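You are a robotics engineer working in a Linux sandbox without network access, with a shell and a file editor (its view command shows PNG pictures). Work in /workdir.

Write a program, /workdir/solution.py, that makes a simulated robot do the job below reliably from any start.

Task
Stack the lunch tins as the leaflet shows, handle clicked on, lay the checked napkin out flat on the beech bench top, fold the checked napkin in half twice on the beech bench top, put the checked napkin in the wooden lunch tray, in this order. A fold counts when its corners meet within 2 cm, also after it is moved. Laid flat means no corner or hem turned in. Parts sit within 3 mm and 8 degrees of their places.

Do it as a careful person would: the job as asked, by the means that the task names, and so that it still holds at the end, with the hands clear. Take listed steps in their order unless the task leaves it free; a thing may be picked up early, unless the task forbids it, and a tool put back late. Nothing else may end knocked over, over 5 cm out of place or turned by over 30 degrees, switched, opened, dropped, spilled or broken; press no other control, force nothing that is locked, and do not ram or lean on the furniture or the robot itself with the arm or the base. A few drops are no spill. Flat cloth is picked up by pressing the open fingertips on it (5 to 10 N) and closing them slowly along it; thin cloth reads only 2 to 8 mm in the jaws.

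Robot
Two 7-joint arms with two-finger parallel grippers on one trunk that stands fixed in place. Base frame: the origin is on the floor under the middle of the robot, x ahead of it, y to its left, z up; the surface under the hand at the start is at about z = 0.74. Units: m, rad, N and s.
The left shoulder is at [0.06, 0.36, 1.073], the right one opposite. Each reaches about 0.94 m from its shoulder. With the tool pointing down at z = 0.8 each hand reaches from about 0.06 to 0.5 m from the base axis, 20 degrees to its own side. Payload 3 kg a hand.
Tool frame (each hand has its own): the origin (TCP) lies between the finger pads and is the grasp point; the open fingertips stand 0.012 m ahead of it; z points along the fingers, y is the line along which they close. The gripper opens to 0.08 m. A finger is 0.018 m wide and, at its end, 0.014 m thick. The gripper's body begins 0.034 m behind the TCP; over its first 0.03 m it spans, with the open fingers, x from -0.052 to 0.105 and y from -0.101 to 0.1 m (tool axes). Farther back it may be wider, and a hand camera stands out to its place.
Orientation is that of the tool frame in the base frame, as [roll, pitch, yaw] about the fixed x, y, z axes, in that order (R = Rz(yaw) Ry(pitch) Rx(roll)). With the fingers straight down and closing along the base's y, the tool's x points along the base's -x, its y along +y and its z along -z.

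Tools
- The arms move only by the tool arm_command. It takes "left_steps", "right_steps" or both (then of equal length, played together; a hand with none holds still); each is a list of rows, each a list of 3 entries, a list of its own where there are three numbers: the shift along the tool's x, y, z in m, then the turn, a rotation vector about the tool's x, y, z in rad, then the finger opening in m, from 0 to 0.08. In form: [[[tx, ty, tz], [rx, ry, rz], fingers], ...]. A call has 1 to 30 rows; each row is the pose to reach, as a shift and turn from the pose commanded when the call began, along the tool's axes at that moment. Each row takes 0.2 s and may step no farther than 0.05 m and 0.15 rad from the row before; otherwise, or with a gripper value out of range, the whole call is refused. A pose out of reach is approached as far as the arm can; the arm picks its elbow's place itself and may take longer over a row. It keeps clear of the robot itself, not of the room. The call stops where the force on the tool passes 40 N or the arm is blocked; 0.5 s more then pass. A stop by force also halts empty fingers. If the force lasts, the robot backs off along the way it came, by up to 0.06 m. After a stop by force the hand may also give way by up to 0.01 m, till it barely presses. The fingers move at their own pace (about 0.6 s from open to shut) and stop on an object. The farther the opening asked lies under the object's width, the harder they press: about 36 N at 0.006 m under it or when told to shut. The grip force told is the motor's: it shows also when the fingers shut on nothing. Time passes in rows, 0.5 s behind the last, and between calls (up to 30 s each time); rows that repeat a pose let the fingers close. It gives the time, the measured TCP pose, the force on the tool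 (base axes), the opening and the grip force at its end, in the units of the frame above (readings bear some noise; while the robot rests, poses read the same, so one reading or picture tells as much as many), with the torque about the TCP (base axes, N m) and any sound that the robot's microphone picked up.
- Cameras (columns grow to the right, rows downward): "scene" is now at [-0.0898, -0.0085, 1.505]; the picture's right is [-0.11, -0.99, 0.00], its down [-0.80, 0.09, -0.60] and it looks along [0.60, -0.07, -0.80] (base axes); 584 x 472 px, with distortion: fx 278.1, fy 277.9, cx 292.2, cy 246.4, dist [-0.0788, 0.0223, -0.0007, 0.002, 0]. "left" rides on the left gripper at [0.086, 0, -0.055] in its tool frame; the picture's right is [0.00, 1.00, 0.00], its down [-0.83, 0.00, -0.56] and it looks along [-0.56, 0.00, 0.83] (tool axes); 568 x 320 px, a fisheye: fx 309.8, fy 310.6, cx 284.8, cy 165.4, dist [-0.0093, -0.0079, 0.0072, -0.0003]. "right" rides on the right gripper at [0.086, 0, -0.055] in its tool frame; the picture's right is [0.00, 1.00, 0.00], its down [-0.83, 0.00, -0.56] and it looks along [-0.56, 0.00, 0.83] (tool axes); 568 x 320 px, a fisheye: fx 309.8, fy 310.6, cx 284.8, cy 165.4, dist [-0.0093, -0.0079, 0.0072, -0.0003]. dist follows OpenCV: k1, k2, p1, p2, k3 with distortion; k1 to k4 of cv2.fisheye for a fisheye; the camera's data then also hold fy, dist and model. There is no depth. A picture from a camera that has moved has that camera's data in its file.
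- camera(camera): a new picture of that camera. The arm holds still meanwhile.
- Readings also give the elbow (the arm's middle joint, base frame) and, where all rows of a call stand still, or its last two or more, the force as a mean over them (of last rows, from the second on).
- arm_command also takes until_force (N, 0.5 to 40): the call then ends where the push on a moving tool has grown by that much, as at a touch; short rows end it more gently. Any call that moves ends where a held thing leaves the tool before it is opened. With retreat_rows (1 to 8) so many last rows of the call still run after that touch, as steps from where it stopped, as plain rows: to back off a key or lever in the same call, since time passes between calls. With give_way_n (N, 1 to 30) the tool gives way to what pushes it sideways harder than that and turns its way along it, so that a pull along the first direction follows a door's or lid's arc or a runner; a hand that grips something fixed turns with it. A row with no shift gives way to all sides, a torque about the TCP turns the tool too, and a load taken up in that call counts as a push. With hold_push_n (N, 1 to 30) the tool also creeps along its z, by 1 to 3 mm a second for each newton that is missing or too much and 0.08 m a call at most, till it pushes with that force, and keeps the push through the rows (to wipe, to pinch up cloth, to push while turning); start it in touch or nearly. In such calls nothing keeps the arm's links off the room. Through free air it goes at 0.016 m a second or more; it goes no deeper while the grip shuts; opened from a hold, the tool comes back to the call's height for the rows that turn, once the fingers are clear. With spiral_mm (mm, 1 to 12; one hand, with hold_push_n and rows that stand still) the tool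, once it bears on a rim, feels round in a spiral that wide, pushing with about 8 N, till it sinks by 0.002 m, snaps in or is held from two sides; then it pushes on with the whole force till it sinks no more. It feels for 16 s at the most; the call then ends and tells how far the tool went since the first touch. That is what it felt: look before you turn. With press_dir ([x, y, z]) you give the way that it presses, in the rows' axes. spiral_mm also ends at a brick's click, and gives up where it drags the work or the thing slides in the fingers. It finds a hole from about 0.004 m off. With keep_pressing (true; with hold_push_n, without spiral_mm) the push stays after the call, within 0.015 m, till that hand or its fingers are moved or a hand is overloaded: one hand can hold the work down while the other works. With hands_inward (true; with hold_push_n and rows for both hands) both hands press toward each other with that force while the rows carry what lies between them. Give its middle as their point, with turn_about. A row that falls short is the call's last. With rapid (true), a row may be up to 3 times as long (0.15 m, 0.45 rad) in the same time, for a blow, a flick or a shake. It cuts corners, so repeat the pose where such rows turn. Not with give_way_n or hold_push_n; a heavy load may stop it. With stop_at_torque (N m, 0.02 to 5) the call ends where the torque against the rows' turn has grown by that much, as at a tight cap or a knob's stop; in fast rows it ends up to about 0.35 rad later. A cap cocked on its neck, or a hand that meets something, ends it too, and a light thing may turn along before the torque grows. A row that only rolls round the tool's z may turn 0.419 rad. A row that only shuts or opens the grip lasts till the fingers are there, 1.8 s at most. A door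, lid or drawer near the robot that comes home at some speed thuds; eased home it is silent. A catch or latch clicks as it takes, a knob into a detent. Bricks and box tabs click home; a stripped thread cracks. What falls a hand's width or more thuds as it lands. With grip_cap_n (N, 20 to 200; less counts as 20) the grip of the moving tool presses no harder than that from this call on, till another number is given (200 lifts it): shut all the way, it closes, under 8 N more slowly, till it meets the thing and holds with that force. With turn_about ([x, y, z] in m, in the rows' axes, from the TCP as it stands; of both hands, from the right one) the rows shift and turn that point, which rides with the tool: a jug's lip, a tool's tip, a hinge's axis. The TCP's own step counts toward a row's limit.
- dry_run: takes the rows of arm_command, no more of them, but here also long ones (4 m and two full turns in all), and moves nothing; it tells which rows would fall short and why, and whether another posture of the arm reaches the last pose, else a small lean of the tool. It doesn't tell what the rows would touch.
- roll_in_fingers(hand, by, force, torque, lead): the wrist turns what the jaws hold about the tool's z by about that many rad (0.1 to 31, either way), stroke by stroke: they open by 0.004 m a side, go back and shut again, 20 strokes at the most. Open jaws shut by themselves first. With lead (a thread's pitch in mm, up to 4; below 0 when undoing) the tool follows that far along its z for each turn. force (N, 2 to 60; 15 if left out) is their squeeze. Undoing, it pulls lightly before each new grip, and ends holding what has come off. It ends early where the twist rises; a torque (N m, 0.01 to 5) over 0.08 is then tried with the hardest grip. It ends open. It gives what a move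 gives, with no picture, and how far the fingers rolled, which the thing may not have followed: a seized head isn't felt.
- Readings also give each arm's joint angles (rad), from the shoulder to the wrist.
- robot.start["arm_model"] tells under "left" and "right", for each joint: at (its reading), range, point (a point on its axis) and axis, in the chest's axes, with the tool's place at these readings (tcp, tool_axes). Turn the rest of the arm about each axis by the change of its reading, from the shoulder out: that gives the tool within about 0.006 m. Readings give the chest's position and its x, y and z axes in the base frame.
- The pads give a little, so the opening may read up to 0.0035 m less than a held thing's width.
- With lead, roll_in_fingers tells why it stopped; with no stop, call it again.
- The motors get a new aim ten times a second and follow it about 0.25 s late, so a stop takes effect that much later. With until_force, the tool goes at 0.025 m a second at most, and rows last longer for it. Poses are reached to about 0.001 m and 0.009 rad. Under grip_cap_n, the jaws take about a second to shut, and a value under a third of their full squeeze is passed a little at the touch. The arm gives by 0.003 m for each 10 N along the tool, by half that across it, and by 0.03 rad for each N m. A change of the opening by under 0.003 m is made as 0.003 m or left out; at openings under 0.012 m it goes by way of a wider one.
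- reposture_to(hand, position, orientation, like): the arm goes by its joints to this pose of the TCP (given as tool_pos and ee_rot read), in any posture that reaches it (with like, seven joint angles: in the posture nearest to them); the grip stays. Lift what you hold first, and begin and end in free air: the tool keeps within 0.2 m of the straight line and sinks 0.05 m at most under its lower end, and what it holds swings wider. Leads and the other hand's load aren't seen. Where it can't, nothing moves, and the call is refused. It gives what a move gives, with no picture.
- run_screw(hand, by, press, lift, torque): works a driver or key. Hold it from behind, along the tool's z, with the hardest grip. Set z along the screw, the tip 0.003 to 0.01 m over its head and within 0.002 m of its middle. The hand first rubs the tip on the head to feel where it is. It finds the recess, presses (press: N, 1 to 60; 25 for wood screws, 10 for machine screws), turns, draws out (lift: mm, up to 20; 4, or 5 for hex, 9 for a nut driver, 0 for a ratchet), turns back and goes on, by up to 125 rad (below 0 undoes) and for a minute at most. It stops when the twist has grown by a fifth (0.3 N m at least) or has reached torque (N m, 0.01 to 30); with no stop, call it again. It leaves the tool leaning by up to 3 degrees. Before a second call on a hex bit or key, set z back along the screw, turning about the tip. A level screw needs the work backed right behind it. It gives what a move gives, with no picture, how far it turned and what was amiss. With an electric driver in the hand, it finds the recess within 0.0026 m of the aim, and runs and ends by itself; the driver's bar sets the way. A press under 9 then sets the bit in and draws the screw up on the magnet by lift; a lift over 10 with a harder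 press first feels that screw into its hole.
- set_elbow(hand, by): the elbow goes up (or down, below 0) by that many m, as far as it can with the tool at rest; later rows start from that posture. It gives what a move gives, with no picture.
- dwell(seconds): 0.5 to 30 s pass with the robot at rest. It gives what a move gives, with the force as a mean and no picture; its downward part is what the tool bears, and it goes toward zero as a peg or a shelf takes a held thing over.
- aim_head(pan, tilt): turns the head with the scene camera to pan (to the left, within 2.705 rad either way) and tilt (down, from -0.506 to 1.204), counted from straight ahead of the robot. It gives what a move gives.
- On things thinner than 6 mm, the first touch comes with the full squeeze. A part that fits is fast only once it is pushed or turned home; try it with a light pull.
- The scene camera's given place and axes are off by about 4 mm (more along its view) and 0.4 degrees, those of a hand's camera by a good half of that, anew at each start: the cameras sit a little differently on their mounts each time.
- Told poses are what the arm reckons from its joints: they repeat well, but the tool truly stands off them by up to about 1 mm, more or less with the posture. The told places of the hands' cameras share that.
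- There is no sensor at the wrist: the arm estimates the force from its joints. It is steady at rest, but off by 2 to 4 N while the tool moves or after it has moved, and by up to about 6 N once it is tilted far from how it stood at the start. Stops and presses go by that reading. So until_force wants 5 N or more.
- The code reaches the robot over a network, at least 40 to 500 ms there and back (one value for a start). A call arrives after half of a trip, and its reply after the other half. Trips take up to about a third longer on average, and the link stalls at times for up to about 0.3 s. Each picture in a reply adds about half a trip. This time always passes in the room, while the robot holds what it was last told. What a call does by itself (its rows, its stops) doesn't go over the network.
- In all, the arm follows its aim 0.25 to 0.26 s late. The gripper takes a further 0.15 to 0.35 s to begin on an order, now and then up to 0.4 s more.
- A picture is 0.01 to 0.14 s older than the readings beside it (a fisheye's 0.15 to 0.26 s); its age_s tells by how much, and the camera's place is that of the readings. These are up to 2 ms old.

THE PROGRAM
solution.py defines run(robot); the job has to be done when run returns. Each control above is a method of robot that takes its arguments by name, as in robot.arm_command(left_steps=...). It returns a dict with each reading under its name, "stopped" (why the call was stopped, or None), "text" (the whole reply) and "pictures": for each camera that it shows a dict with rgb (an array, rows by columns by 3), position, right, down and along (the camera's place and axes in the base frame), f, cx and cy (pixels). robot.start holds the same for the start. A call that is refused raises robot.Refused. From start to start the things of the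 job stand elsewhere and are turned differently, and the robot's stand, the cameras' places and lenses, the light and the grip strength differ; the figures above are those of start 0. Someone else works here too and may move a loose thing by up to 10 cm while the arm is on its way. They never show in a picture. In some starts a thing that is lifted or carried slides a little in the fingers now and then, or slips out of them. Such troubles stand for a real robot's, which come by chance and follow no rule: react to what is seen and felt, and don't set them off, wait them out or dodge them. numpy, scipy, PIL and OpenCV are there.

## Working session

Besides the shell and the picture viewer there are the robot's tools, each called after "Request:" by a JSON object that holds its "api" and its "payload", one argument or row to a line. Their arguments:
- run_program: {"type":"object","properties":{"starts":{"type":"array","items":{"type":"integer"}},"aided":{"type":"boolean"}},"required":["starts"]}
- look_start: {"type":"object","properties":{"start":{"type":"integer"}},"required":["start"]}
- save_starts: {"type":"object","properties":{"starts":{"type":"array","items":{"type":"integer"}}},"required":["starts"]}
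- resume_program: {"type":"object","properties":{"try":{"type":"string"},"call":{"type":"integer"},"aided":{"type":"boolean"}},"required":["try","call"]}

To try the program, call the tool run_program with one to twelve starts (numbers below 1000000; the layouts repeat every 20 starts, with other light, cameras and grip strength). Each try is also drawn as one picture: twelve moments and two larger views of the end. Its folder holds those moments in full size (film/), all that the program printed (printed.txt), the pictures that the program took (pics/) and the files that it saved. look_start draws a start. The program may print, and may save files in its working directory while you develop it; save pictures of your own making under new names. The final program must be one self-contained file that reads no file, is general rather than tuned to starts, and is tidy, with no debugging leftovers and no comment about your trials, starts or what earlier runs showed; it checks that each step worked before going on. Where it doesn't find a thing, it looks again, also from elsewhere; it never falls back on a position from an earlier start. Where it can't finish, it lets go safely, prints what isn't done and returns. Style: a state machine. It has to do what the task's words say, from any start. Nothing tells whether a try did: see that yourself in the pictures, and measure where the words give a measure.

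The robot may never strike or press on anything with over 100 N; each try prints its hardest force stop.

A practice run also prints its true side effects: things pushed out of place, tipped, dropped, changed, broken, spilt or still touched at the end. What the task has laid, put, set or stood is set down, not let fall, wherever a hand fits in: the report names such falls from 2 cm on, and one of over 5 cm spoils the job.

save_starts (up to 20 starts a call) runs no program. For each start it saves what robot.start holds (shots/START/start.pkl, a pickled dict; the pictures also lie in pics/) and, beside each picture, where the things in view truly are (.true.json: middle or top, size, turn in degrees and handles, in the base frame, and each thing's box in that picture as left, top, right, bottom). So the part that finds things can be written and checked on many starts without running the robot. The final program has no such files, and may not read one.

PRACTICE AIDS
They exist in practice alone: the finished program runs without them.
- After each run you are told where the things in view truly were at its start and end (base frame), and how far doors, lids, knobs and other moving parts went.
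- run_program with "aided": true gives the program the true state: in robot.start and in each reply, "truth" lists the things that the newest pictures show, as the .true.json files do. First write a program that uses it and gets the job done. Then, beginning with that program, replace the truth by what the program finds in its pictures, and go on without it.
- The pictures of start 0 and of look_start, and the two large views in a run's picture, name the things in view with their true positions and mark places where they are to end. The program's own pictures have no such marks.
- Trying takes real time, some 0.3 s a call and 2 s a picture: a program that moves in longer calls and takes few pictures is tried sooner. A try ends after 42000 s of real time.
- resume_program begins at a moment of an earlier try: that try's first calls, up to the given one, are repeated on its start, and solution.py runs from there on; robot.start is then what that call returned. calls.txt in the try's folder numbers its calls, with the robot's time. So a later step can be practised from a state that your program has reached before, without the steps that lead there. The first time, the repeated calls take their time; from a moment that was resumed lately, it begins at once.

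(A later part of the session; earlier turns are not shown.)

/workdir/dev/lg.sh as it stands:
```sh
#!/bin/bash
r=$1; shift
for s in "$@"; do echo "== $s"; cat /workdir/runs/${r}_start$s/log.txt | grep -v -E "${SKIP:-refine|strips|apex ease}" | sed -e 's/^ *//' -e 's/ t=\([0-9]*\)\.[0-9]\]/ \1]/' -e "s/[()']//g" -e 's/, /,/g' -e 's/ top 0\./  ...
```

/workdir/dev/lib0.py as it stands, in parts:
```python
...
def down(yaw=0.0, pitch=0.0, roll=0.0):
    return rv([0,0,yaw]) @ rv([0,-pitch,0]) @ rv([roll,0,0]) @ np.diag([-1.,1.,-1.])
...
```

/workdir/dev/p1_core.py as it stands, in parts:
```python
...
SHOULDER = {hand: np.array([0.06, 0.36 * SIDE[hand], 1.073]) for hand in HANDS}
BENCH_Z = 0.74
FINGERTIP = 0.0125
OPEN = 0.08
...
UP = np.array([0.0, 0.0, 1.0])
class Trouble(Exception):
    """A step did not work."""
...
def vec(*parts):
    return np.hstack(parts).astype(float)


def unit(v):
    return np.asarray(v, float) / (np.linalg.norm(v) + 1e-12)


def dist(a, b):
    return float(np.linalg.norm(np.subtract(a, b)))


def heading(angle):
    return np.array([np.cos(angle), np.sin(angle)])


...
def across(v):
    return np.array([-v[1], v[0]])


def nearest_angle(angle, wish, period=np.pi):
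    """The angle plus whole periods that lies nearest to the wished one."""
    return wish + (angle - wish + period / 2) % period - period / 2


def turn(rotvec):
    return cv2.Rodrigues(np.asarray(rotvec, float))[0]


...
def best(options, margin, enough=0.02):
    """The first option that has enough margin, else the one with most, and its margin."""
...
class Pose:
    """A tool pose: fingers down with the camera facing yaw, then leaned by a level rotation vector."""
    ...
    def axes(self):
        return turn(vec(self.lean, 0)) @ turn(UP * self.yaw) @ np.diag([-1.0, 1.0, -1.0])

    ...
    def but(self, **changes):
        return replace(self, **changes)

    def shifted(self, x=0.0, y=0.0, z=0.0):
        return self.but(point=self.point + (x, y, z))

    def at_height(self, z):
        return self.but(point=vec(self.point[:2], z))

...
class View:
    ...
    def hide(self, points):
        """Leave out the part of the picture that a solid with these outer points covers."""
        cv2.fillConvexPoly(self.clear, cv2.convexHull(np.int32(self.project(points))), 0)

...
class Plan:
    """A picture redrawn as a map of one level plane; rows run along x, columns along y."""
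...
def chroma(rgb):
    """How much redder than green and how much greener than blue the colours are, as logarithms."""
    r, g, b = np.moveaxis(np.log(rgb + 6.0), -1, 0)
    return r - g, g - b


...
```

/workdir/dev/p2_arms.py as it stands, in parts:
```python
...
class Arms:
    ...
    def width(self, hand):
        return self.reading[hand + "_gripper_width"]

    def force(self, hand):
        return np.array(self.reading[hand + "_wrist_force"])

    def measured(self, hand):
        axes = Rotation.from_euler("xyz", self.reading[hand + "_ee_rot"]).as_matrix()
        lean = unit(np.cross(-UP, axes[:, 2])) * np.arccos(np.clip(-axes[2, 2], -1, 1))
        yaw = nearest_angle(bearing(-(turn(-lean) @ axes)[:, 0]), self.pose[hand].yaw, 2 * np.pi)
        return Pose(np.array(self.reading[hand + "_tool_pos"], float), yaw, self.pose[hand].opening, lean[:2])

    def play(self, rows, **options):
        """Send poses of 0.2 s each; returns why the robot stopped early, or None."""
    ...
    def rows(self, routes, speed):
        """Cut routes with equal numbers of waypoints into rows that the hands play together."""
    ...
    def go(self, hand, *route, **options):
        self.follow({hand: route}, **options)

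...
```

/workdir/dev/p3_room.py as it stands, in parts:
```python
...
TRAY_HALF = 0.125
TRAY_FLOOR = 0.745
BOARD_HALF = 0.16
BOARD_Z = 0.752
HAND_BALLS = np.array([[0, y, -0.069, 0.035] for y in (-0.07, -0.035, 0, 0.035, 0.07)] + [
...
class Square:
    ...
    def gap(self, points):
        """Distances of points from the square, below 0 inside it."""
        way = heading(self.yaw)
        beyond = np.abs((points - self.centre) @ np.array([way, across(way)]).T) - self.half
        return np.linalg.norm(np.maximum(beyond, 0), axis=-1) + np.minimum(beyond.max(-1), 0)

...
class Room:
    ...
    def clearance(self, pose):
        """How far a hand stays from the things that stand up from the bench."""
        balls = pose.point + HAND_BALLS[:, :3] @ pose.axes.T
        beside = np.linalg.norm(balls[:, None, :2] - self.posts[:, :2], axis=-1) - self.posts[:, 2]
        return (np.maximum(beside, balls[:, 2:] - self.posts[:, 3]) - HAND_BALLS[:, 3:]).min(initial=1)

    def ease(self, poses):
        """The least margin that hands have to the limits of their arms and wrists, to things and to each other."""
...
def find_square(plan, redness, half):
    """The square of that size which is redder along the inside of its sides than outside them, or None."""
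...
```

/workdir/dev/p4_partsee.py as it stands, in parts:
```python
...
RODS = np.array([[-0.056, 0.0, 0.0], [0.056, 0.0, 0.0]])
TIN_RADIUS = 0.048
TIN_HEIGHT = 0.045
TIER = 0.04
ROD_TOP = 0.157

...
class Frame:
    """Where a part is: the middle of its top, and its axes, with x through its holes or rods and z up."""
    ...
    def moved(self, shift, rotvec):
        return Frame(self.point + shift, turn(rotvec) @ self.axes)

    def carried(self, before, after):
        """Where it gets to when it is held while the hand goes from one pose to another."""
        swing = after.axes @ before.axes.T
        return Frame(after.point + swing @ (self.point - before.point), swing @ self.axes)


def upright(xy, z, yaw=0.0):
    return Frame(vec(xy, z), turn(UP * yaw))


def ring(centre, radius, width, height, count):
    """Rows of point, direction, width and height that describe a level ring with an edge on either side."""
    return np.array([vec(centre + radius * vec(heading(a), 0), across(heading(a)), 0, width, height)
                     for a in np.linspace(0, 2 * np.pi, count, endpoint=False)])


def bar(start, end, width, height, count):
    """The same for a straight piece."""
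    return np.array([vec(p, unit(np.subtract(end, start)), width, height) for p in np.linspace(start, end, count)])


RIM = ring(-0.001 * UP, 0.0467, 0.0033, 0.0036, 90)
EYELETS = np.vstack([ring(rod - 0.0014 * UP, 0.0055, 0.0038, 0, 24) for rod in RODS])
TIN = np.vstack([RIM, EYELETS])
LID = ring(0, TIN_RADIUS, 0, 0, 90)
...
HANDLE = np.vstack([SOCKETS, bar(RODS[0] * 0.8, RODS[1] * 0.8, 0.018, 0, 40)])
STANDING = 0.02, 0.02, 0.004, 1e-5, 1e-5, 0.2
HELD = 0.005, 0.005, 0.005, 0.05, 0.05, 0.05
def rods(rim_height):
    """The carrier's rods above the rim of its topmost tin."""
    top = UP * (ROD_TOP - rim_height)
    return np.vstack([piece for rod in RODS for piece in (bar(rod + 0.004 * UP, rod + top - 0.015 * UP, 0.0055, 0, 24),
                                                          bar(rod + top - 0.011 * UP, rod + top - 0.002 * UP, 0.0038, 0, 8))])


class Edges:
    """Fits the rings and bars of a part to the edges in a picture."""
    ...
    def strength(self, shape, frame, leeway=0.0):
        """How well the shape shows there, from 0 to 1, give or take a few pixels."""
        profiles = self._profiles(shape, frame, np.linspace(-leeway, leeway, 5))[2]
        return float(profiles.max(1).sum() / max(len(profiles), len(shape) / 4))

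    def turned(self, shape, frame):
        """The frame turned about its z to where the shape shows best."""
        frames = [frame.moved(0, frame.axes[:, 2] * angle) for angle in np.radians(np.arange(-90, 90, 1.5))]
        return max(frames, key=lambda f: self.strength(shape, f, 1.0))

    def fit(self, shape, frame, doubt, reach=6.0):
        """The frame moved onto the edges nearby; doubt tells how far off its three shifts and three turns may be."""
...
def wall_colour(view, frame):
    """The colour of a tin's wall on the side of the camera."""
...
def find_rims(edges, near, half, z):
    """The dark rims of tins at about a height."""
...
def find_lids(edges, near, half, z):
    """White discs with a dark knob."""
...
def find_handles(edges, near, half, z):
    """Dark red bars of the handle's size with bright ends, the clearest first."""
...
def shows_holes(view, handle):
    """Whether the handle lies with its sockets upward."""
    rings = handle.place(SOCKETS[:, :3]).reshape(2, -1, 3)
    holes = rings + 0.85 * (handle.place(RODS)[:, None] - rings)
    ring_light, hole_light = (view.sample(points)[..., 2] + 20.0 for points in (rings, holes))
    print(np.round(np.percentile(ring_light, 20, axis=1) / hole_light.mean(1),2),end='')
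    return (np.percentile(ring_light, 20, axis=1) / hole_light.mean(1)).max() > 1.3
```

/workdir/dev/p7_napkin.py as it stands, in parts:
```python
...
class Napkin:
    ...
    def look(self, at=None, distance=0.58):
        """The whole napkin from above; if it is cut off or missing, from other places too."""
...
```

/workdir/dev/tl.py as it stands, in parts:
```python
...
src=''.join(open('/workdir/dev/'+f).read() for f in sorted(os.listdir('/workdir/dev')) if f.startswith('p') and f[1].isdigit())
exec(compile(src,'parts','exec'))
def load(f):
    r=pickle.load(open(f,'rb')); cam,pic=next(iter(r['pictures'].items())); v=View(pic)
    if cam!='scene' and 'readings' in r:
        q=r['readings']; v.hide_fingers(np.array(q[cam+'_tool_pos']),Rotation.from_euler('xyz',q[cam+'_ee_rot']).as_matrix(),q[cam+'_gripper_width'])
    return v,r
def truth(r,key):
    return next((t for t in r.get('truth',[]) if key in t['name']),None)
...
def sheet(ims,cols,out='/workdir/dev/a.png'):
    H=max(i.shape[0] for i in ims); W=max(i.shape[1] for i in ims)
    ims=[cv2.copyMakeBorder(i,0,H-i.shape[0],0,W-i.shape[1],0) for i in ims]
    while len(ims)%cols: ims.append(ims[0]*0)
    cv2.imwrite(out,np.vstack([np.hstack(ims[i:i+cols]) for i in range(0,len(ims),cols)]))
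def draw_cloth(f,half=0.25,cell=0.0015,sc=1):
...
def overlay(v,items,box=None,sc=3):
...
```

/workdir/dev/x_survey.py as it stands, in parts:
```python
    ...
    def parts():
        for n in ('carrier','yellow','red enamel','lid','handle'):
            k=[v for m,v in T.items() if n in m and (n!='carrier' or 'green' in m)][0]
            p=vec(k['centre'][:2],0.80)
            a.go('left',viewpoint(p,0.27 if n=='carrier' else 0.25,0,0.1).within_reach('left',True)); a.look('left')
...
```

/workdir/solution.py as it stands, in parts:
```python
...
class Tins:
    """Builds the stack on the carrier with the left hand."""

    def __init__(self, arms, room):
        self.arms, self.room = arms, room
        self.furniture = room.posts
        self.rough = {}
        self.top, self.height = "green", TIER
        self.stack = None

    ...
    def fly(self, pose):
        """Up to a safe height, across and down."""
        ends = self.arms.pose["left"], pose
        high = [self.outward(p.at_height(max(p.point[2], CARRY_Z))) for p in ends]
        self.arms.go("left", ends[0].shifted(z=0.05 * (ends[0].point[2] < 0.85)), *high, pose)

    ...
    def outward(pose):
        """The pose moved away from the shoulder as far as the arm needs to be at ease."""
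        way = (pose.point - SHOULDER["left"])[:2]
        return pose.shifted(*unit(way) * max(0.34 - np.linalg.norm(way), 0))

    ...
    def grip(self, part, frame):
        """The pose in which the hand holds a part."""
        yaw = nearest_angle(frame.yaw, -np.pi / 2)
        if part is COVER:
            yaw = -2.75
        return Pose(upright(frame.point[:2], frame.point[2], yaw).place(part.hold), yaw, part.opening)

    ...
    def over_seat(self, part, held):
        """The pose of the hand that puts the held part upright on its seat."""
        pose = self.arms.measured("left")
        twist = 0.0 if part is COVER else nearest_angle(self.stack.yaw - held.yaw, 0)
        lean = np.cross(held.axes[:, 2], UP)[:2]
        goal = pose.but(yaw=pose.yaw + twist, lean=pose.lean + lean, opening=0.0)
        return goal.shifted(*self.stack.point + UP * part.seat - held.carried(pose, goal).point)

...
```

View /workdir/dev/a.png

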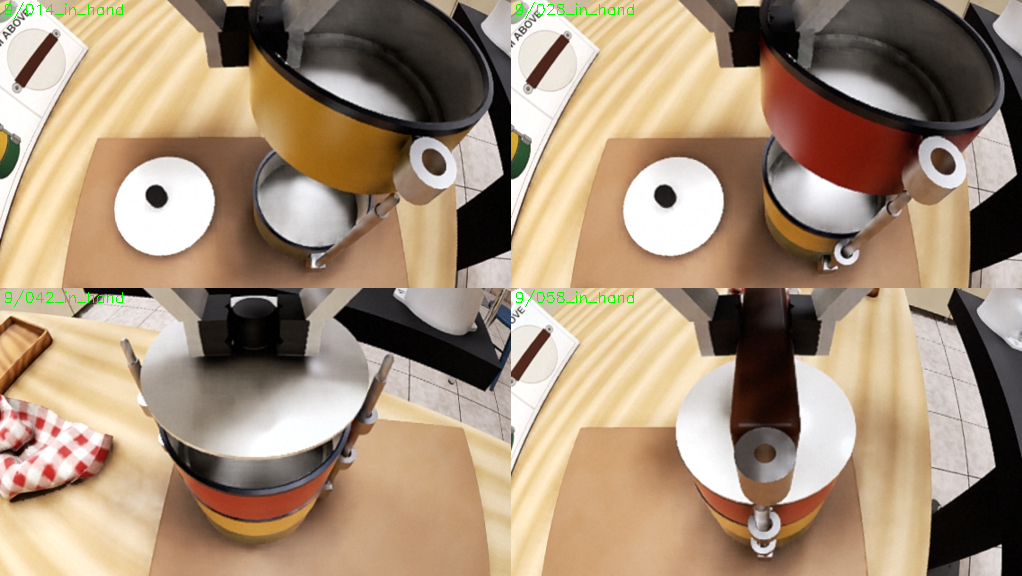

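```bash
cd /workdir && tail -1 runs/025_start9/log.txt | cut -c60-600; grep -o ".\{60\}heard.\{60\}" runs/025_start9/log.txt | head -2; grep -h -o "heard.*" runs/025_start*/log.txt | cut -c1-120
cat > dev/p5_tins.py <<'E'


# ---------------------------------------------------------------- stacking the tins

CARRY_Z = 0.97


@dataclass(frozen=True)
class Part:
    """How a part looks and is held; its frame is foot above the board when it lies there, and level when stacked."""
    name: str
    shape: np.ndarray
    foot: float
    level: float
    hold: tuple
    opening: float
    thickness: float


GREEN = Part("green", TIN, 0.04, 0.04, (0, 0.0467, -0.007), 0.026, 0.0036)
YELLOW = replace(GREEN, name="yellow", foot=0.045, level=0.08)
RED = replace(YELLOW, name="red", level=0.12)
COVER = Part("lid", LID, 0.009, 0.123, (0, 0, 0.018), 0.04, 0.017)
GRIP = Part("handle", HANDLE, 0.016, 0.162, (0, 0, -0.001), 0.045, 0.017)
PARTS = GREEN, YELLOW, RED, COVER, GRIP


class Tins:
    """Builds the stack on the carrier with the left hand."""

    def __init__(self, arms, room):
        self.arms, self.room = arms, room
        self.furniture = room.posts
        self.top = 0
        self.base = None
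        self.clicked = False
        self.rough = {}
        self.misses = []
        self.carrying = None

    # ------------------------------------------------------------ looking

    def fly(self, pose):
        """Up to a safe height, across and down."""
        ends = self.arms.pose["left"], pose
        high = [self.outward(p.at_height(max(p.point[2], CARRY_Z))) for p in ends]
        self.arms.go("left", ends[0].shifted(z=0.05 * (ends[0].point[2] < 0.9)), *high, pose)

    @staticmethod
    def outward(pose):
        """The pose moved away from the shoulder as far as the arm needs to be at ease."""
        way = (pose.point - SHOULDER["left"])[:2]
        return pose.shifted(*unit(way) * max(0.34 - np.linalg.norm(way), 0))

    def look_from(self, pose):
        self.fly(self.outward(pose.but(opening=OPEN)))
        return Edges(self.arms.look("left"))

    def find(self, edges, part, near, half, stacked=False):
        """A part that lies loose, or on top of the stack, round a place; tins go by colour unless the place is narrow."""
        z = BOARD_Z + (part.level if stacked else part.foot)
        if part is COVER:
            found = find_lids(edges, near, half + 0.03, z)
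        elif part is GRIP:
            found = find_handles(edges, near, half + 0.07, z)
        else:
            found = [rim for rim in find_rims(edges, near, half + 0.06, z)
                     if half < 0.05 or wall_colour(edges.view, rim) == part.name]
        others = self.furniture if stacked else self.room.posts
        found = [frame for frame in found if dist(frame.point[:2], near) < half and abs(frame.point[2] - z) < 0.019
                 and np.linalg.norm(others[:, :2] - frame.point[:2], axis=1).min(initial=1) > 0.03]
        if not found:
            return None
        frame = min(found, key=lambda frame: sum(dist(frame.point, miss) < 0.02 for miss in self.misses))
        if part is GRIP or part is COVER and not stacked:
            return frame
        marks = rods(part.level) if stacked else EYELETS
        unmoved = stacked and self.base and dist(frame.point[:2], self.base.point[:2]) < 0.005
        frame = Frame(frame.point, self.base.axes) if unmoved else edges.turned(marks, frame)
        return edges.fit(np.vstack([LID if part is COVER else RIM, marks]), frame, STANDING, 3)

    def search(self, parts, stacked=False):
        """Look over the board from one side after another till one of the parts shows."""
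        board = self.room.board.centre
        for yaw, back in ((-1.57, 0.19), (-2.6, 0.1), (-0.4, 0.1), (-1.57, 0.05)):
            edges = self.look_from(Pose(vec(board - heading(yaw) * back + (0.03, 0), 1.07), yaw))
            self.rough = {part.name: self.find(edges, part, board, 0.38) for part in PARTS[self.top + 1:]}
            for part in parts:
                frame = self.find(edges, part, board, 0.38, True) if stacked else self.rough.pop(part.name)
                if frame:
                    return frame
        raise Trouble(f"the {parts[-1].name} part is not to be seen")

    def survey(self):
        """Find the stack and see how far it has grown, with the camera turned as it is when a part is put on."""
        tops = range(min(self.top + 1, len(PARTS) - 1) if self.base else 0, -1, -1)
        for attempt in range(4):
            place = self.base if self.base and not attempt else self.search([PARTS[k] for k in tops], True)
            yaw = nearest_angle(place.yaw, -np.pi / 2)
            edges = self.look_from(self.grip(RED, place, yaw).at_height(max(0.96, BOARD_Z + PARTS[tops[0]].level + 0.07)))
            for top in tops:
                frame = self.find(edges, PARTS[top], place.point[:2], 0.03, True)
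                if frame:
                    self.top, self.base = top, frame.moved(-UP * PARTS[top].level, np.zeros(3))
                    posts = [vec(end[:2], 0.008, BOARD_Z + ROD_TOP + 0.005) for end in self.base.place(RODS)]
                    posts.append(vec(frame.point[:2], TIN_RADIUS, BOARD_Z + PARTS[top].level + 0.003))
                    self.room.posts = np.vstack([self.furniture, *posts])
                    log('  survey', top, self.base.point * 1000, np.degrees(self.base.yaw))
                    return
        raise Trouble("the stack is not to be seen")

    def locate(self, part):
        """A loose part as seen from close by, and the edges in that picture."""
        for _ in range(4):
            rough = self.rough.pop(part.name, None) or self.search([part])
            over = self.easiest_grip(part, rough)
            edges = self.look_from(over.at_height(0.9 if self.room.clearance(over.at_height(0.9)) > 0.03 else 0.94))
            frame = self.find(edges, part, rough.point[:2], 0.03)
            if frame:
                log('  located', part.name, frame.point * 1000, np.degrees(frame.yaw), np.degrees(over.yaw))
                return frame, edges
            self.misses.append(rough.point)
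        raise Trouble(f"the {part.name} part does not stay in view")

    @staticmethod
    def in_hand(edges, part, expected):
        """The held part's frame, or None if it has slid too far."""
        shape = part.shape
        if shape is TIN:
            foot = ring(-0.0395 * UP, TIN_RADIUS, 0, 0, 120)
            eye = (edges.view.place - expected.point) @ expected.axes
            shape = np.vstack([TIN, foot[foot[:, :2] @ eye[:2] > TIN_RADIUS ** 2]])
        starts = [expected.moved(expected.axes @ (x, 0, z), np.zeros(3))
                  for x, z in ((0, 0), (-0.004, 0), (0.004, 0), (0, -0.004), (0, 0.004))]
        held = max((edges.fit(shape, start, HELD, 10) for start in starts), key=lambda frame: edges.strength(shape, frame))
        log('  held', (held.point - expected.point) * 1000, np.degrees(Rotation.from_matrix(held.axes @ expected.axes.T).as_rotvec()), edges.strength(shape, held))
        return held if edges.strength(shape, held) > 0.42 and held.axes[2, 2] > np.cos(0.1) else None

    def stack_stands_below(self, edges, part, held):
        """Whether the stack still shows in its place behind the held part."""
        half = (0.064, 0.011, 0) if part is GRIP else (0.05, 0.05, 0)
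        rim = ring(0, 1, 0, 0, 24)[:, :3] * half
        edges.view.hide(held.place(np.vstack([rim, rim - UP * part.foot])))
        top = PARTS[self.top]
        shape = np.vstack([LID if top is COVER else RIM, rods(top.level)])
        expected = self.base.moved(UP * top.level, np.zeros(3))
        seen = edges.fit(shape, expected, (0.02, 0.02, 1e-5, 1e-5, 1e-5, 0.02), 4)
        log('  below', (seen.point - expected.point) * 1000, edges.strength(shape, seen))
        return edges.strength(shape, seen) > 0.35 and dist(seen.point, expected.point) < 0.004

    # ------------------------------------------------------------ moving parts

    @staticmethod
    def grip(part, frame, yaw):
        """The pose in which the hand holds a part."""
        return Pose(upright(frame.point[:2], frame.point[2], yaw).place(part.hold), yaw, part.opening)

    def easiest_grip(self, part, frame):
        yaw = nearest_angle(frame.yaw, -np.pi / 2)
        yaws = -np.pi / 2 + np.array([0, -0.6, -1.2, -1.6, 0.6, 1.2, 2, 3]) if part is COVER else (yaw, yaw + np.pi)
        return best((self.grip(part, frame, yaw) for yaw in yaws),
                    lambda grip: min(self.room.clearance(grip), self.room.ease({"left": grip}) + 0.05), 0.015)[0]

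    def holds(self, part):
        return self.arms.pose["left"].opening == 0 and abs(self.arms.width("left") - part.thickness) < 0.0015 + 0.15 * part.thickness

    def lower(self, pose, z, force=7):
        """Down till the hand meets something; gives the height where it did, or that of the end of the way."""
        self.arms.play(self.arms.rows({"left": [pose.at_height(z)]}, 0.05), until_force=force)
        return self.arms.measured("left").point[2]

    def let_go(self, part):
        pose = self.arms.pose["left"].but(opening=part.thickness + 0.016)
        self.arms.play({"left": [pose] * 3})
        self.carrying = None
        self.arms.go("left", pose.shifted(z=0.015), pose.shifted(z=0.05))

    def pick(self, part, frame):
        """Take a part; gives its frame in the jaws, or None."""
        arms = self.arms
        grip = self.easiest_grip(part, frame).at_height(BOARD_Z + part.foot + part.hold[2])
        arms.go("left", grip.shifted(z=0.045), grip.shifted(z=0.024))
        on_bench = self.room.board.gap(frame.point[:2]) > -0.04 and (part is GRIP or frame.point[2] < BOARD_Z + part.foot - 0.006)
        z = self.lower(grip, grip.point[2] - (BOARD_Z - BENCH_Z) * on_bench, 8)
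        if z > grip.point[2] + 0.004:
            arms.go("left", grip.shifted(z=0.05))
            return None
        grip = grip.at_height(z + 0.0025 * bool(arms.reading["stopped"]))
        arms.play({"left": [grip, grip.but(opening=0.0)]}, grip_cap_n=60)
        log('  jaws', arms.width("left"), z)
        if not self.holds(part):
            self.let_go(part)
            return None
        self.carrying = part, grip
        pose = arms.measured("left")
        return upright(pose.point[:2], pose.point[2], pose.yaw).moved(-turn(UP * pose.yaw) @ part.hold, np.zeros(3))

    def set_down(self):
        """Put what the hand has back where it came from, the handle on a free place of the board."""
        part, grip = self.carrying
        if self.holds(part):
            if part is GRIP:
                board = self.room.board.centre
                place = vec(board + 0.07 * unit(board - self.base.point[:2]), BOARD_Z + part.foot + part.hold[2])
                grip = Pose(place, nearest_angle(self.room.board.yaw + np.pi / 2, -np.pi / 2))
            grip = grip.but(opening=0.0)
            self.fly(grip.shifted(z=0.03))
            self.lower(grip, grip.point[2] - 0.015, 8)
            self.rough[part.name] = upright(grip.point[:2], grip.point[2], grip.yaw).moved(-turn(UP * grip.yaw) @ part.hold, np.zeros(3))
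        self.let_go(part)

    def roll_handle(self):
        """Tip the handle that was just set down over by a quarter turn, with a fingertip on its edge."""
        pose = self.arms.pose["left"].but(opening=0.0)
        way = across(heading(pose.yaw)) * ROLL
        start = pose.shifted(*way * 0.016).at_height(BOARD_Z + 0.018 + FINGERTIP)
        self.arms.go("left", start.shifted(z=0.03), start.shifted(z=0.03), start.shifted(z=0.03), start.shifted(z=0.008))
        start = start.at_height(self.lower(start, start.point[2] - 0.005, 5))
        arc = [start.shifted(*way * (0.006 + 0.019 * np.sin(a)), 0.019 * np.cos(a) - 0.0187) for a in np.linspace(-0.32, 1.1, 12)]
        self.arms.go("left", *arc, arc[-1].shifted(*way * 0.01, 0.04))

    def over_seat(self, part, held):
        """The pose of the hand that puts the held part upright on its seat."""
        pose = self.arms.measured("left")
        twist = nearest_angle(self.base.yaw, -np.pi / 2) - pose.yaw
        if part is not COVER:
            twist = nearest_angle(self.base.yaw - held.yaw, twist)
        goal = pose.but(yaw=pose.yaw + twist, lean=(0.0, 0.0), opening=0.0)
        goal = goal.but(lean=np.cross(held.carried(pose, goal).axes[:, 2], UP)[:2])
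        return goal.shifted(*self.base.point + UP * part.level - held.carried(pose, goal).point)

    def click_on(self):
        """Press the handle home."""
        arms = self.arms
        arms.play({"left": [arms.pose["left"]] * 8}, hold_push_n=28)
        if "snap" not in arms.heard:
            arms.play({"left": [arms.pose["left"]] * 10}, hold_push_n=30)
        self.clicked = "snap" in arms.heard
        log('  click', arms.heard, arms.measured("left").point[2], arms.force("left"))

    def put_on(self, part, held):
        """Bring the held part over the stack, see how it sits in the jaws, and lower it; tells whether it went home."""
        arms = self.arms
        clear = ROD_TOP + 0.012 + part.foot - part.level
        for attempt in range(3):
            before, over = arms.measured("left"), self.over_seat(part, held).shifted(z=clear)
            if attempt:
                arms.go("left", arms.pose["left"].at_height(over.point[2]), speed=0.06)
            else:
                self.fly(over)
            edges = Edges(arms.look("left"))
            held = self.holds(part) and self.in_hand(edges, part, held.carried(before, arms.measured("left")))
            if not held or not self.stack_stands_below(edges, part, held):
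                return False
            before, seat = arms.measured("left"), self.over_seat(part, held)
            entry = seat.shifted(z=max(ROD_TOP + 0.02 - part.level, 0.018) if part is not COVER else 0.02)
            arms.go("left", seat.shifted(z=clear), entry, entry)
            arms.heard = ""
            z = self.lower(seat, seat.point[2] - 0.005)
            log('  down', (z - seat.point[2]) * 1000)
            if arms.reading["stopped"] and abs(z - seat.point[2]) < 0.003 and self.holds(part):
                if part is GRIP:
                    self.click_on()
                self.let_go(part)
                return True
            held = held.carried(before, arms.measured("left"))
        arms.go("left", arms.pose["left"].at_height(over.point[2]), speed=0.06)
        return False

    def add(self):
        """One try at putting the next part on the stack."""
        part = PARTS[self.top + 1]
        frame, edges = self.locate(part)
        held = self.pick(part, frame)
        if not held:
            self.misses.append(frame.point)
        elif part is GRIP and not shows_holes(edges.view, frame):
            self.set_down()
            self.roll_handle()
        elif not self.put_on(part, held):
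            self.set_down()
E
python3 - <<'E'
s=open('/workdir/dev/p4_partsee.py').read()
s=s.replace("    print(np.round(np.percentile(ring_light, 20, axis=1) / hole_light.mean(1),2),end='')\n","").replace("TIN_HEIGHT = 0.045\nTIER = 0.04\n","")
s+='''

def find_tray(view, near, half):
    """The tray round a place, fitted to the top of its walls, or None."""
    plan = Plan(view, near, half + 1.6 * TRAY_HALF, TRAY_TOP, 0.004)
    redness, yellowness = chroma(cv2.GaussianBlur(plan.rgb, (0, 0), 0.8))
    wood = np.percentile(redness[plan.seen & (yellowness > 0.2)], 25) if (plan.seen & (yellowness > 0.2)).any() else 0
    square = find_square(plan, np.clip(redness - wood, 0, 0.25) * plan.seen * (yellowness > 0.2), TRAY_HALF)
    if not square:
        return None
    edges = Edges(view)
    frame = edges.fit(WALLS, upright(square.centre, TRAY_TOP, square.yaw), STANDING, 8)
    log('  tray', frame.point, np.degrees(frame.yaw), edges.strength(WALLS, frame))
    return Square(frame.point[:2], frame.yaw, TRAY_HALF) if edges.strength(WALLS, frame) > 0.3 else None
'''
s=s.replace("STANDING = ","WALLS = np.vstack([bar(vec(0.1225 * way - 0.11 * across(way), 0), vec(0.1225 * way + 0.11 * across(way), 0), 0.005, 0, 30)\n                   for way in map(heading, np.arange(4) * np.pi / 2)])\nSTANDING = ")
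open('/workdir/dev/p4_partsee.py','w').write(s)
s=open('/workdir/dev/p3_room.py').read().replace("TRAY_FLOOR = 0.745\n","TRAY_FLOOR = 0.745\nTRAY_TOP = 0.77\n"); open('/workdir/dev/p3_room.py','w').write(s)
E
cd dev; cat > t_tray.py <<'E'
from tl import *
def log(*a): print(np.round(a[-1],2),end=' ')
ims=[]
for f in sorted(glob.glob('../runs/008_start*/016_tray.pkl')):
    v,r=load(f); t=truth(r,'tray'); s=find_tray(v,np.array(t['centre'][:2])+(0.02,0.01),0.13)
    print(f[12:-13],np.round(v.place-vec(t['centre']),2),s and (np.round((s.centre-t['centre'][:2])*1000),round(np.degrees(nearest_angle(s.yaw-np.radians(t['yaw']),0,np.pi/2)),1)))
    if s and len(ims)<4: ims.append(overlay(v,[(WALLS,upright(s.centre,0.77,s.yaw))],sc=1.3))
sheet(ims,4)
E
python3 t_tray.py
```

```text
stopped', 'text', 't', 'left_tool_pos', 'left_ee_rot', 'left_wrist_force', 'left_moment', 'left_gripper_width', 'left_grip_force', 'left_joint angles', 'left_elbow', 'right_tool_pos', 'right_ee_rot', 'right_wrist_force', 'right_moment', 'right_gripper_width', 'right_grip_force', 'right_joint angles', 'right_elbow', "left joints allow a turn about the tool's z of", 'chest position', 'chest axes', 'head pan, tilt', 'truth', 'pictures']
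heard: snapTraceback (most recent call last):
  File "/workdir/dev/t_tray.py", line 5, in <module>
    v,r=load(f); t=truth(r,'tray'); s=find_tray(v,np.array(t['centre'][:2])+(0.02,0.01),0.13)
                                                           ~^^^^^^^^^^
KeyError: 'centre'
```

```bash
cd /workdir/dev; sed -i "s/t=truth(r,'tray')/t=truth(r,'wooden lunch tray')/" t_tray.py; python3 -c "
from tl import *
v,r=load('../runs/008_start1/016_tray.pkl'); print([t for t in r['truth'] if 'tray' in t['name']])"; python3 t_tray.py; grep -n -i "heard" ../runs/025_start*/calls.txt ../runs/025_start*/printed.txt | head -3
```

```text
[{'name': 'lunch tray', 'top': [0.461, -0.307, 0.745], 'size': [0.24, 0.24], 'yaw': -91.0}, {'name': 'wooden lunch tray', 'centre': [0.461, -0.307, 0.755], 'size': [0.25, 0.25, 0.03], 'yaw': -91.0, 'tilt': 0, 'foot_top_z': [0.74, 0.77]}]Traceback (most recent call last):
  File "/workdir/dev/t_tray.py", line 5, in <module>
    v,r=load(f); t=truth(r,'wooden lunch tray'); s=find_tray(v,np.array(t['centre'][:2])+(0.02,0.01),0.13)
                                                   ~~~~~~~~~^^^^^^^^^^^^^^^^^^^^^^^^^^^^^^^^^^^^^^^^^^^^^^
  File "parts", line 666, in find_tray
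NameError: name 'log' is not defined
```

```bash
cd /workdir/dev; sed -i "s/^exec(compile(src/def log(*a): print(np.round(a[-1],2),end=' ')\nexec(compile(src/" tl.py; python3 t_tray.py
```

```text
0.6 start1 [-0.05 -0.    0.38] (array([-1., -2.]), np.float64(-0.5))
0.61 start10 [-0.05 -0.    0.38] (array([4., 1.]), np.float64(-0.0))
0.54 start11 [-0.05  0.    0.38] (array([ 5., -4.]), np.float64(-0.1))
0.52 start12 [-0.05  0.    0.38] (array([ 1., -4.]), np.float64(0.8))
0.52 start16 [-0.05 -0.    0.38] (array([ 5., -4.]), np.float64(0.7))
0.6 start17 [-0.05  0.    0.38] (array([ 1., -5.]), np.float64(-0.4))
0.58 start2 [-0.05 -0.    0.38] (array([ 6., -0.]), np.float64(-0.3))
0.6 start4 [-0.05  0.    0.38] (array([ 6., -2.]), np.float64(-0.1))
0.59 start6 [-0.05 -0.    0.38] (array([3., 0.]), np.float64(0.2))
0.6 start9 [-0.05 -0.    0.38] (array([ 6., -2.]), np.float64(0.1))
```

View /workdir/dev/a.png

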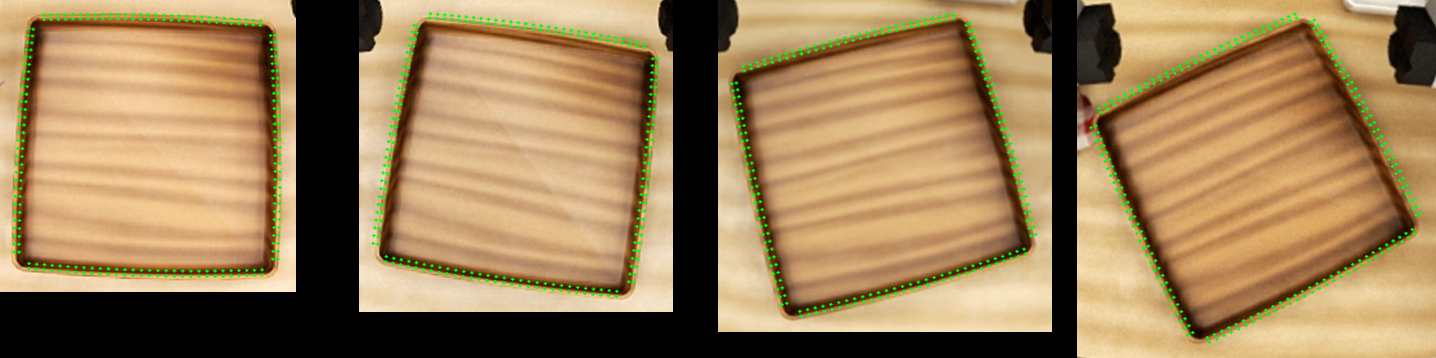

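```bash
cd /workdir/dev
ls ../runs/023_start5/05[89]* ../runs/023_start5/06[01]* ../runs/023_start1/08[6-9]*; cat > t_d.py <<'E'
from tl import *
fs=sorted(glob.glob('../runs/023_start5/05[89]*pkl')+glob.glob('../runs/023_start5/061*pkl')+glob.glob('../runs/023_start1/08[679]*pkl'))
sheet([draw_cloth(f,0.2,0.0012) for f in fs],3)
E
python3 t_d.py
```

```text
../runs/023_start1/086_spy.pkl
../runs/023_start1/087_spy.pkl
../runs/023_start1/089_spy.pkl
../runs/023_start5/058_spy.pkl
../runs/023_start5/059_spy.pkl
../runs/023_start5/061_spy.pkl
```

View /workdir/dev/a.png

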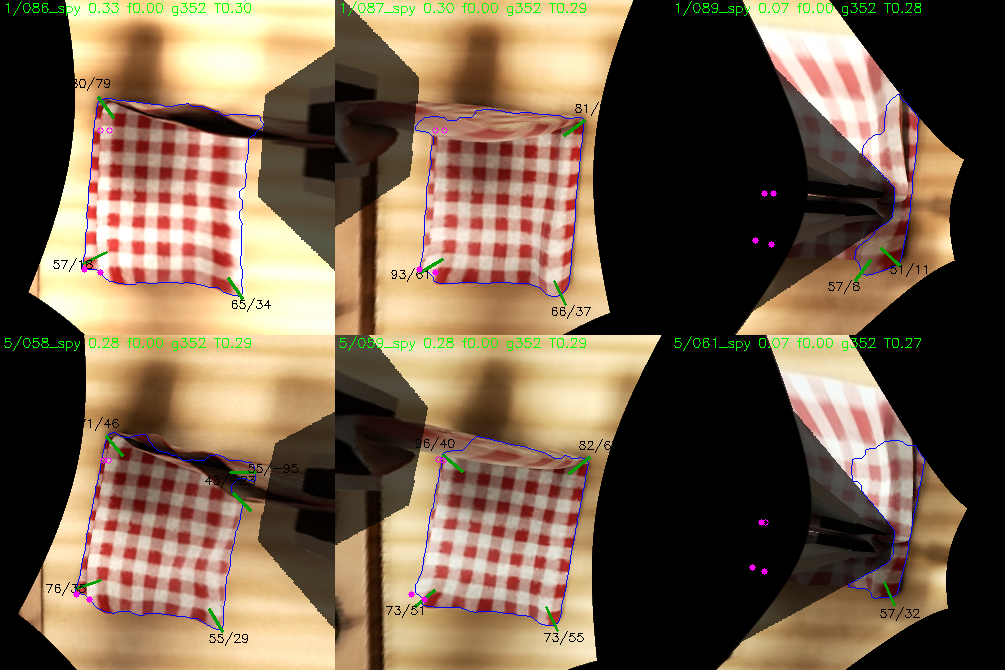

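```bash
cd /workdir; SKIP="refine|strips|apex ease|flat\?" W=125 dev/lg.sh 023 2 | head -32; SKIP="refine|strips|apex ease|flat\?" W=125 dev/lg.sh 023 7 | sed -n 5,12p
```

```text
== 2
site [0.575,-0.215] stroke 0.04 ridge False ends -1
[8 16] flatten open 0.19 ^818 [[626,-131,0],[565,-241,0],[661,-127,28],[559,30,33]]
[10 20] close_look open 0.19 ^818 [[626,-131,0],[565,-241,0],[661,-127,28],[559,30,33]]
[11 20] take_first_corner open 0.19 ^818 [[626,-131,0],[565,-241,0],[661,-127,28],[559,30,33]]
[14 t=30] press [r,1.9,15.0,6]
[18 40] take_far_end open 0.30 ^880 [[603,-405,0],[683,-528,57],[592,-322,0],[640,-209,11]]
TROUBLE the napkins far end was not caught []
[24 53] flatten open 0.20 ^812 [[523,-232,7],[617,-217,10],[583,-280,13],[668,-202,13]]
[26 58] close_look open 0.20 ^812 [[523,-232,7],[617,-217,10],[583,-280,13],[668,-202,13]]
[27 58] take_first_corner open 0.20 ^812 [[523,-232,7],[617,-217,10],[583,-280,13],[668,-202,13]]
[30 t=66] press [r,2.7,13.9,8]
[34 77] take_far_end open 0.25 ^875 [[604,-448,6],[584,-205,0],[554,-249,4],[639,-550,17]]
[37 t=85] press [l,1.5,14.1,9]
[44 99] take_apex open 0.52 ^790 [[505,-300,11],[736,-96,12],[419,-170,0],[554,-393,49]]
[47 t=107] press [l,1.9,13.4,8]
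[54 123] flatten open 0.59 ^776 [[509,-220,0],[697,-203,0],[381,-70,0],[378,-298,0]]
[56 127] close_look open 0.59 ^776 [[509,-220,0],[697,-203,0],[381,-70,0],[378,-298,0]]
[57 127] take_first_corner open 0.59 ^776 [[509,-220,0],[697,-203,0],[381,-70,0],[378,-298,0]]
[60 t=135] press [r,3.0,13.8,8]
[64 145] take_far_end open 0.24 ^882 [[584,-391,33],[549,-313,0],[577,-400,0],[617,-526,79]]
TROUBLE the napkins far end was not caught []
[70 160] flatten open 0.23 ^807 [[530,-152,0],[577,-273,0],[438,-168,2],[564,-209,26]]
[72 165] close_look open 0.23 ^807 [[530,-152,0],[577,-273,0],[438,-168,2],[564,-209,26]]
[73 165] take_first_corner open 0.23 ^807 [[530,-152,0],[577,-273,0],[438,-168,2],[564,-209,26]]
[76 t=173] press [r,5.3,14.0,7]
[80 184] take_far_end open 0.37 ^875 [[550,-336,0],[657,-577,105],[623,-473,0],[515,-211,1]]
[83 t=192] press [l,1.5,13.4,8]
[90 206] take_apex open 0.49 ^777 [[427,-210,3],[636,-451,11],[463,-266,1],[727,-46,20]]
[93 t=213] press [l,1.9,13.4,7]
[100 236] flatten open 0.65 ^773 [[377,-83,5],[335,-414,0],[596,-282,3],[723,-164,0]]
[102 243] close_look open 0.65 ^773 [[377,-83,5],[335,-414,0],[596,-282,3],[723,-164,0]]
[11 21] take_first_corner open 0.20 ^825 [[574,-149,0],[527,-256,0],[601,-135,45],[466,6,27]]
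[14 t=30] press [r,2.2,13.7,8]
[18 39] take_far_end open 0.50 ^872 [[532,-375,12],[631,-542,113],[554,-396,0],[538,-129,19]]
[21 t=48] press [l,2.2,13.7,8]
[28 63] take_apex open 0.47 ^776 [[417,-203,0],[558,-449,1],[408,-180,0],[713,-32,14]]
[31 t=71] press [l,2.2,13.7,8]
[38 87] flatten open 0.46 ^772 [[373,-89,0],[412,-395,0],[370,-72,9],[703,-66,3]]
[40 92] close_look open 0.46 ^772 [[373,-89,0],[412,-395,0],[370,-72,9],[703,-66,3]]
```

```bash
cd /workdir; grep -B4 -A1 -i "other arm" runs/023_start17/log.txt | cut -c1-170 | head -14; grep -B3 "70 N" runs/023_start11/log.txt | head -3 | cut -c1-130
```

```text
   [76 t=181.1] close_look open 0.51 top 0.756 [[752,-177,2],[750,-183,1],[446,-4,0],[449,1,12]]
    refine left [-1.8447, -10.5876] 0.5451
   [77 t=181.1] close_look open 0.51 top 0.756 [[752,-177,2],[750,-183,1],[446,-4,0],[449,1,12]]
    refine right [4.5966, 1.7137] 0.8234
   [79 t=186.7] stopped in row 3 (left hand): the arm was blocked (arm near the other arm); the commanded 
TROUBLE stopped in row 3 (left hand): the arm was blocked (arm near the other arm); the commanded pose is no []
   [83 t=199.2] flatten open 0.51 top 0.756 [[752,-177,2],[750,-183,1],[446,-4,0],[449,1,12]]
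   [14 t=28] press [('r', 2.3, 13.2, 8)]
   [18 t=38.3] take_far_end open 0.44 top 0.871 [[524,-273,15],[631,-494,113],[593,-288,0],[455,-105,14]]
   [21 t=46] press [('l', 9.4, 15.6, 9)]
```

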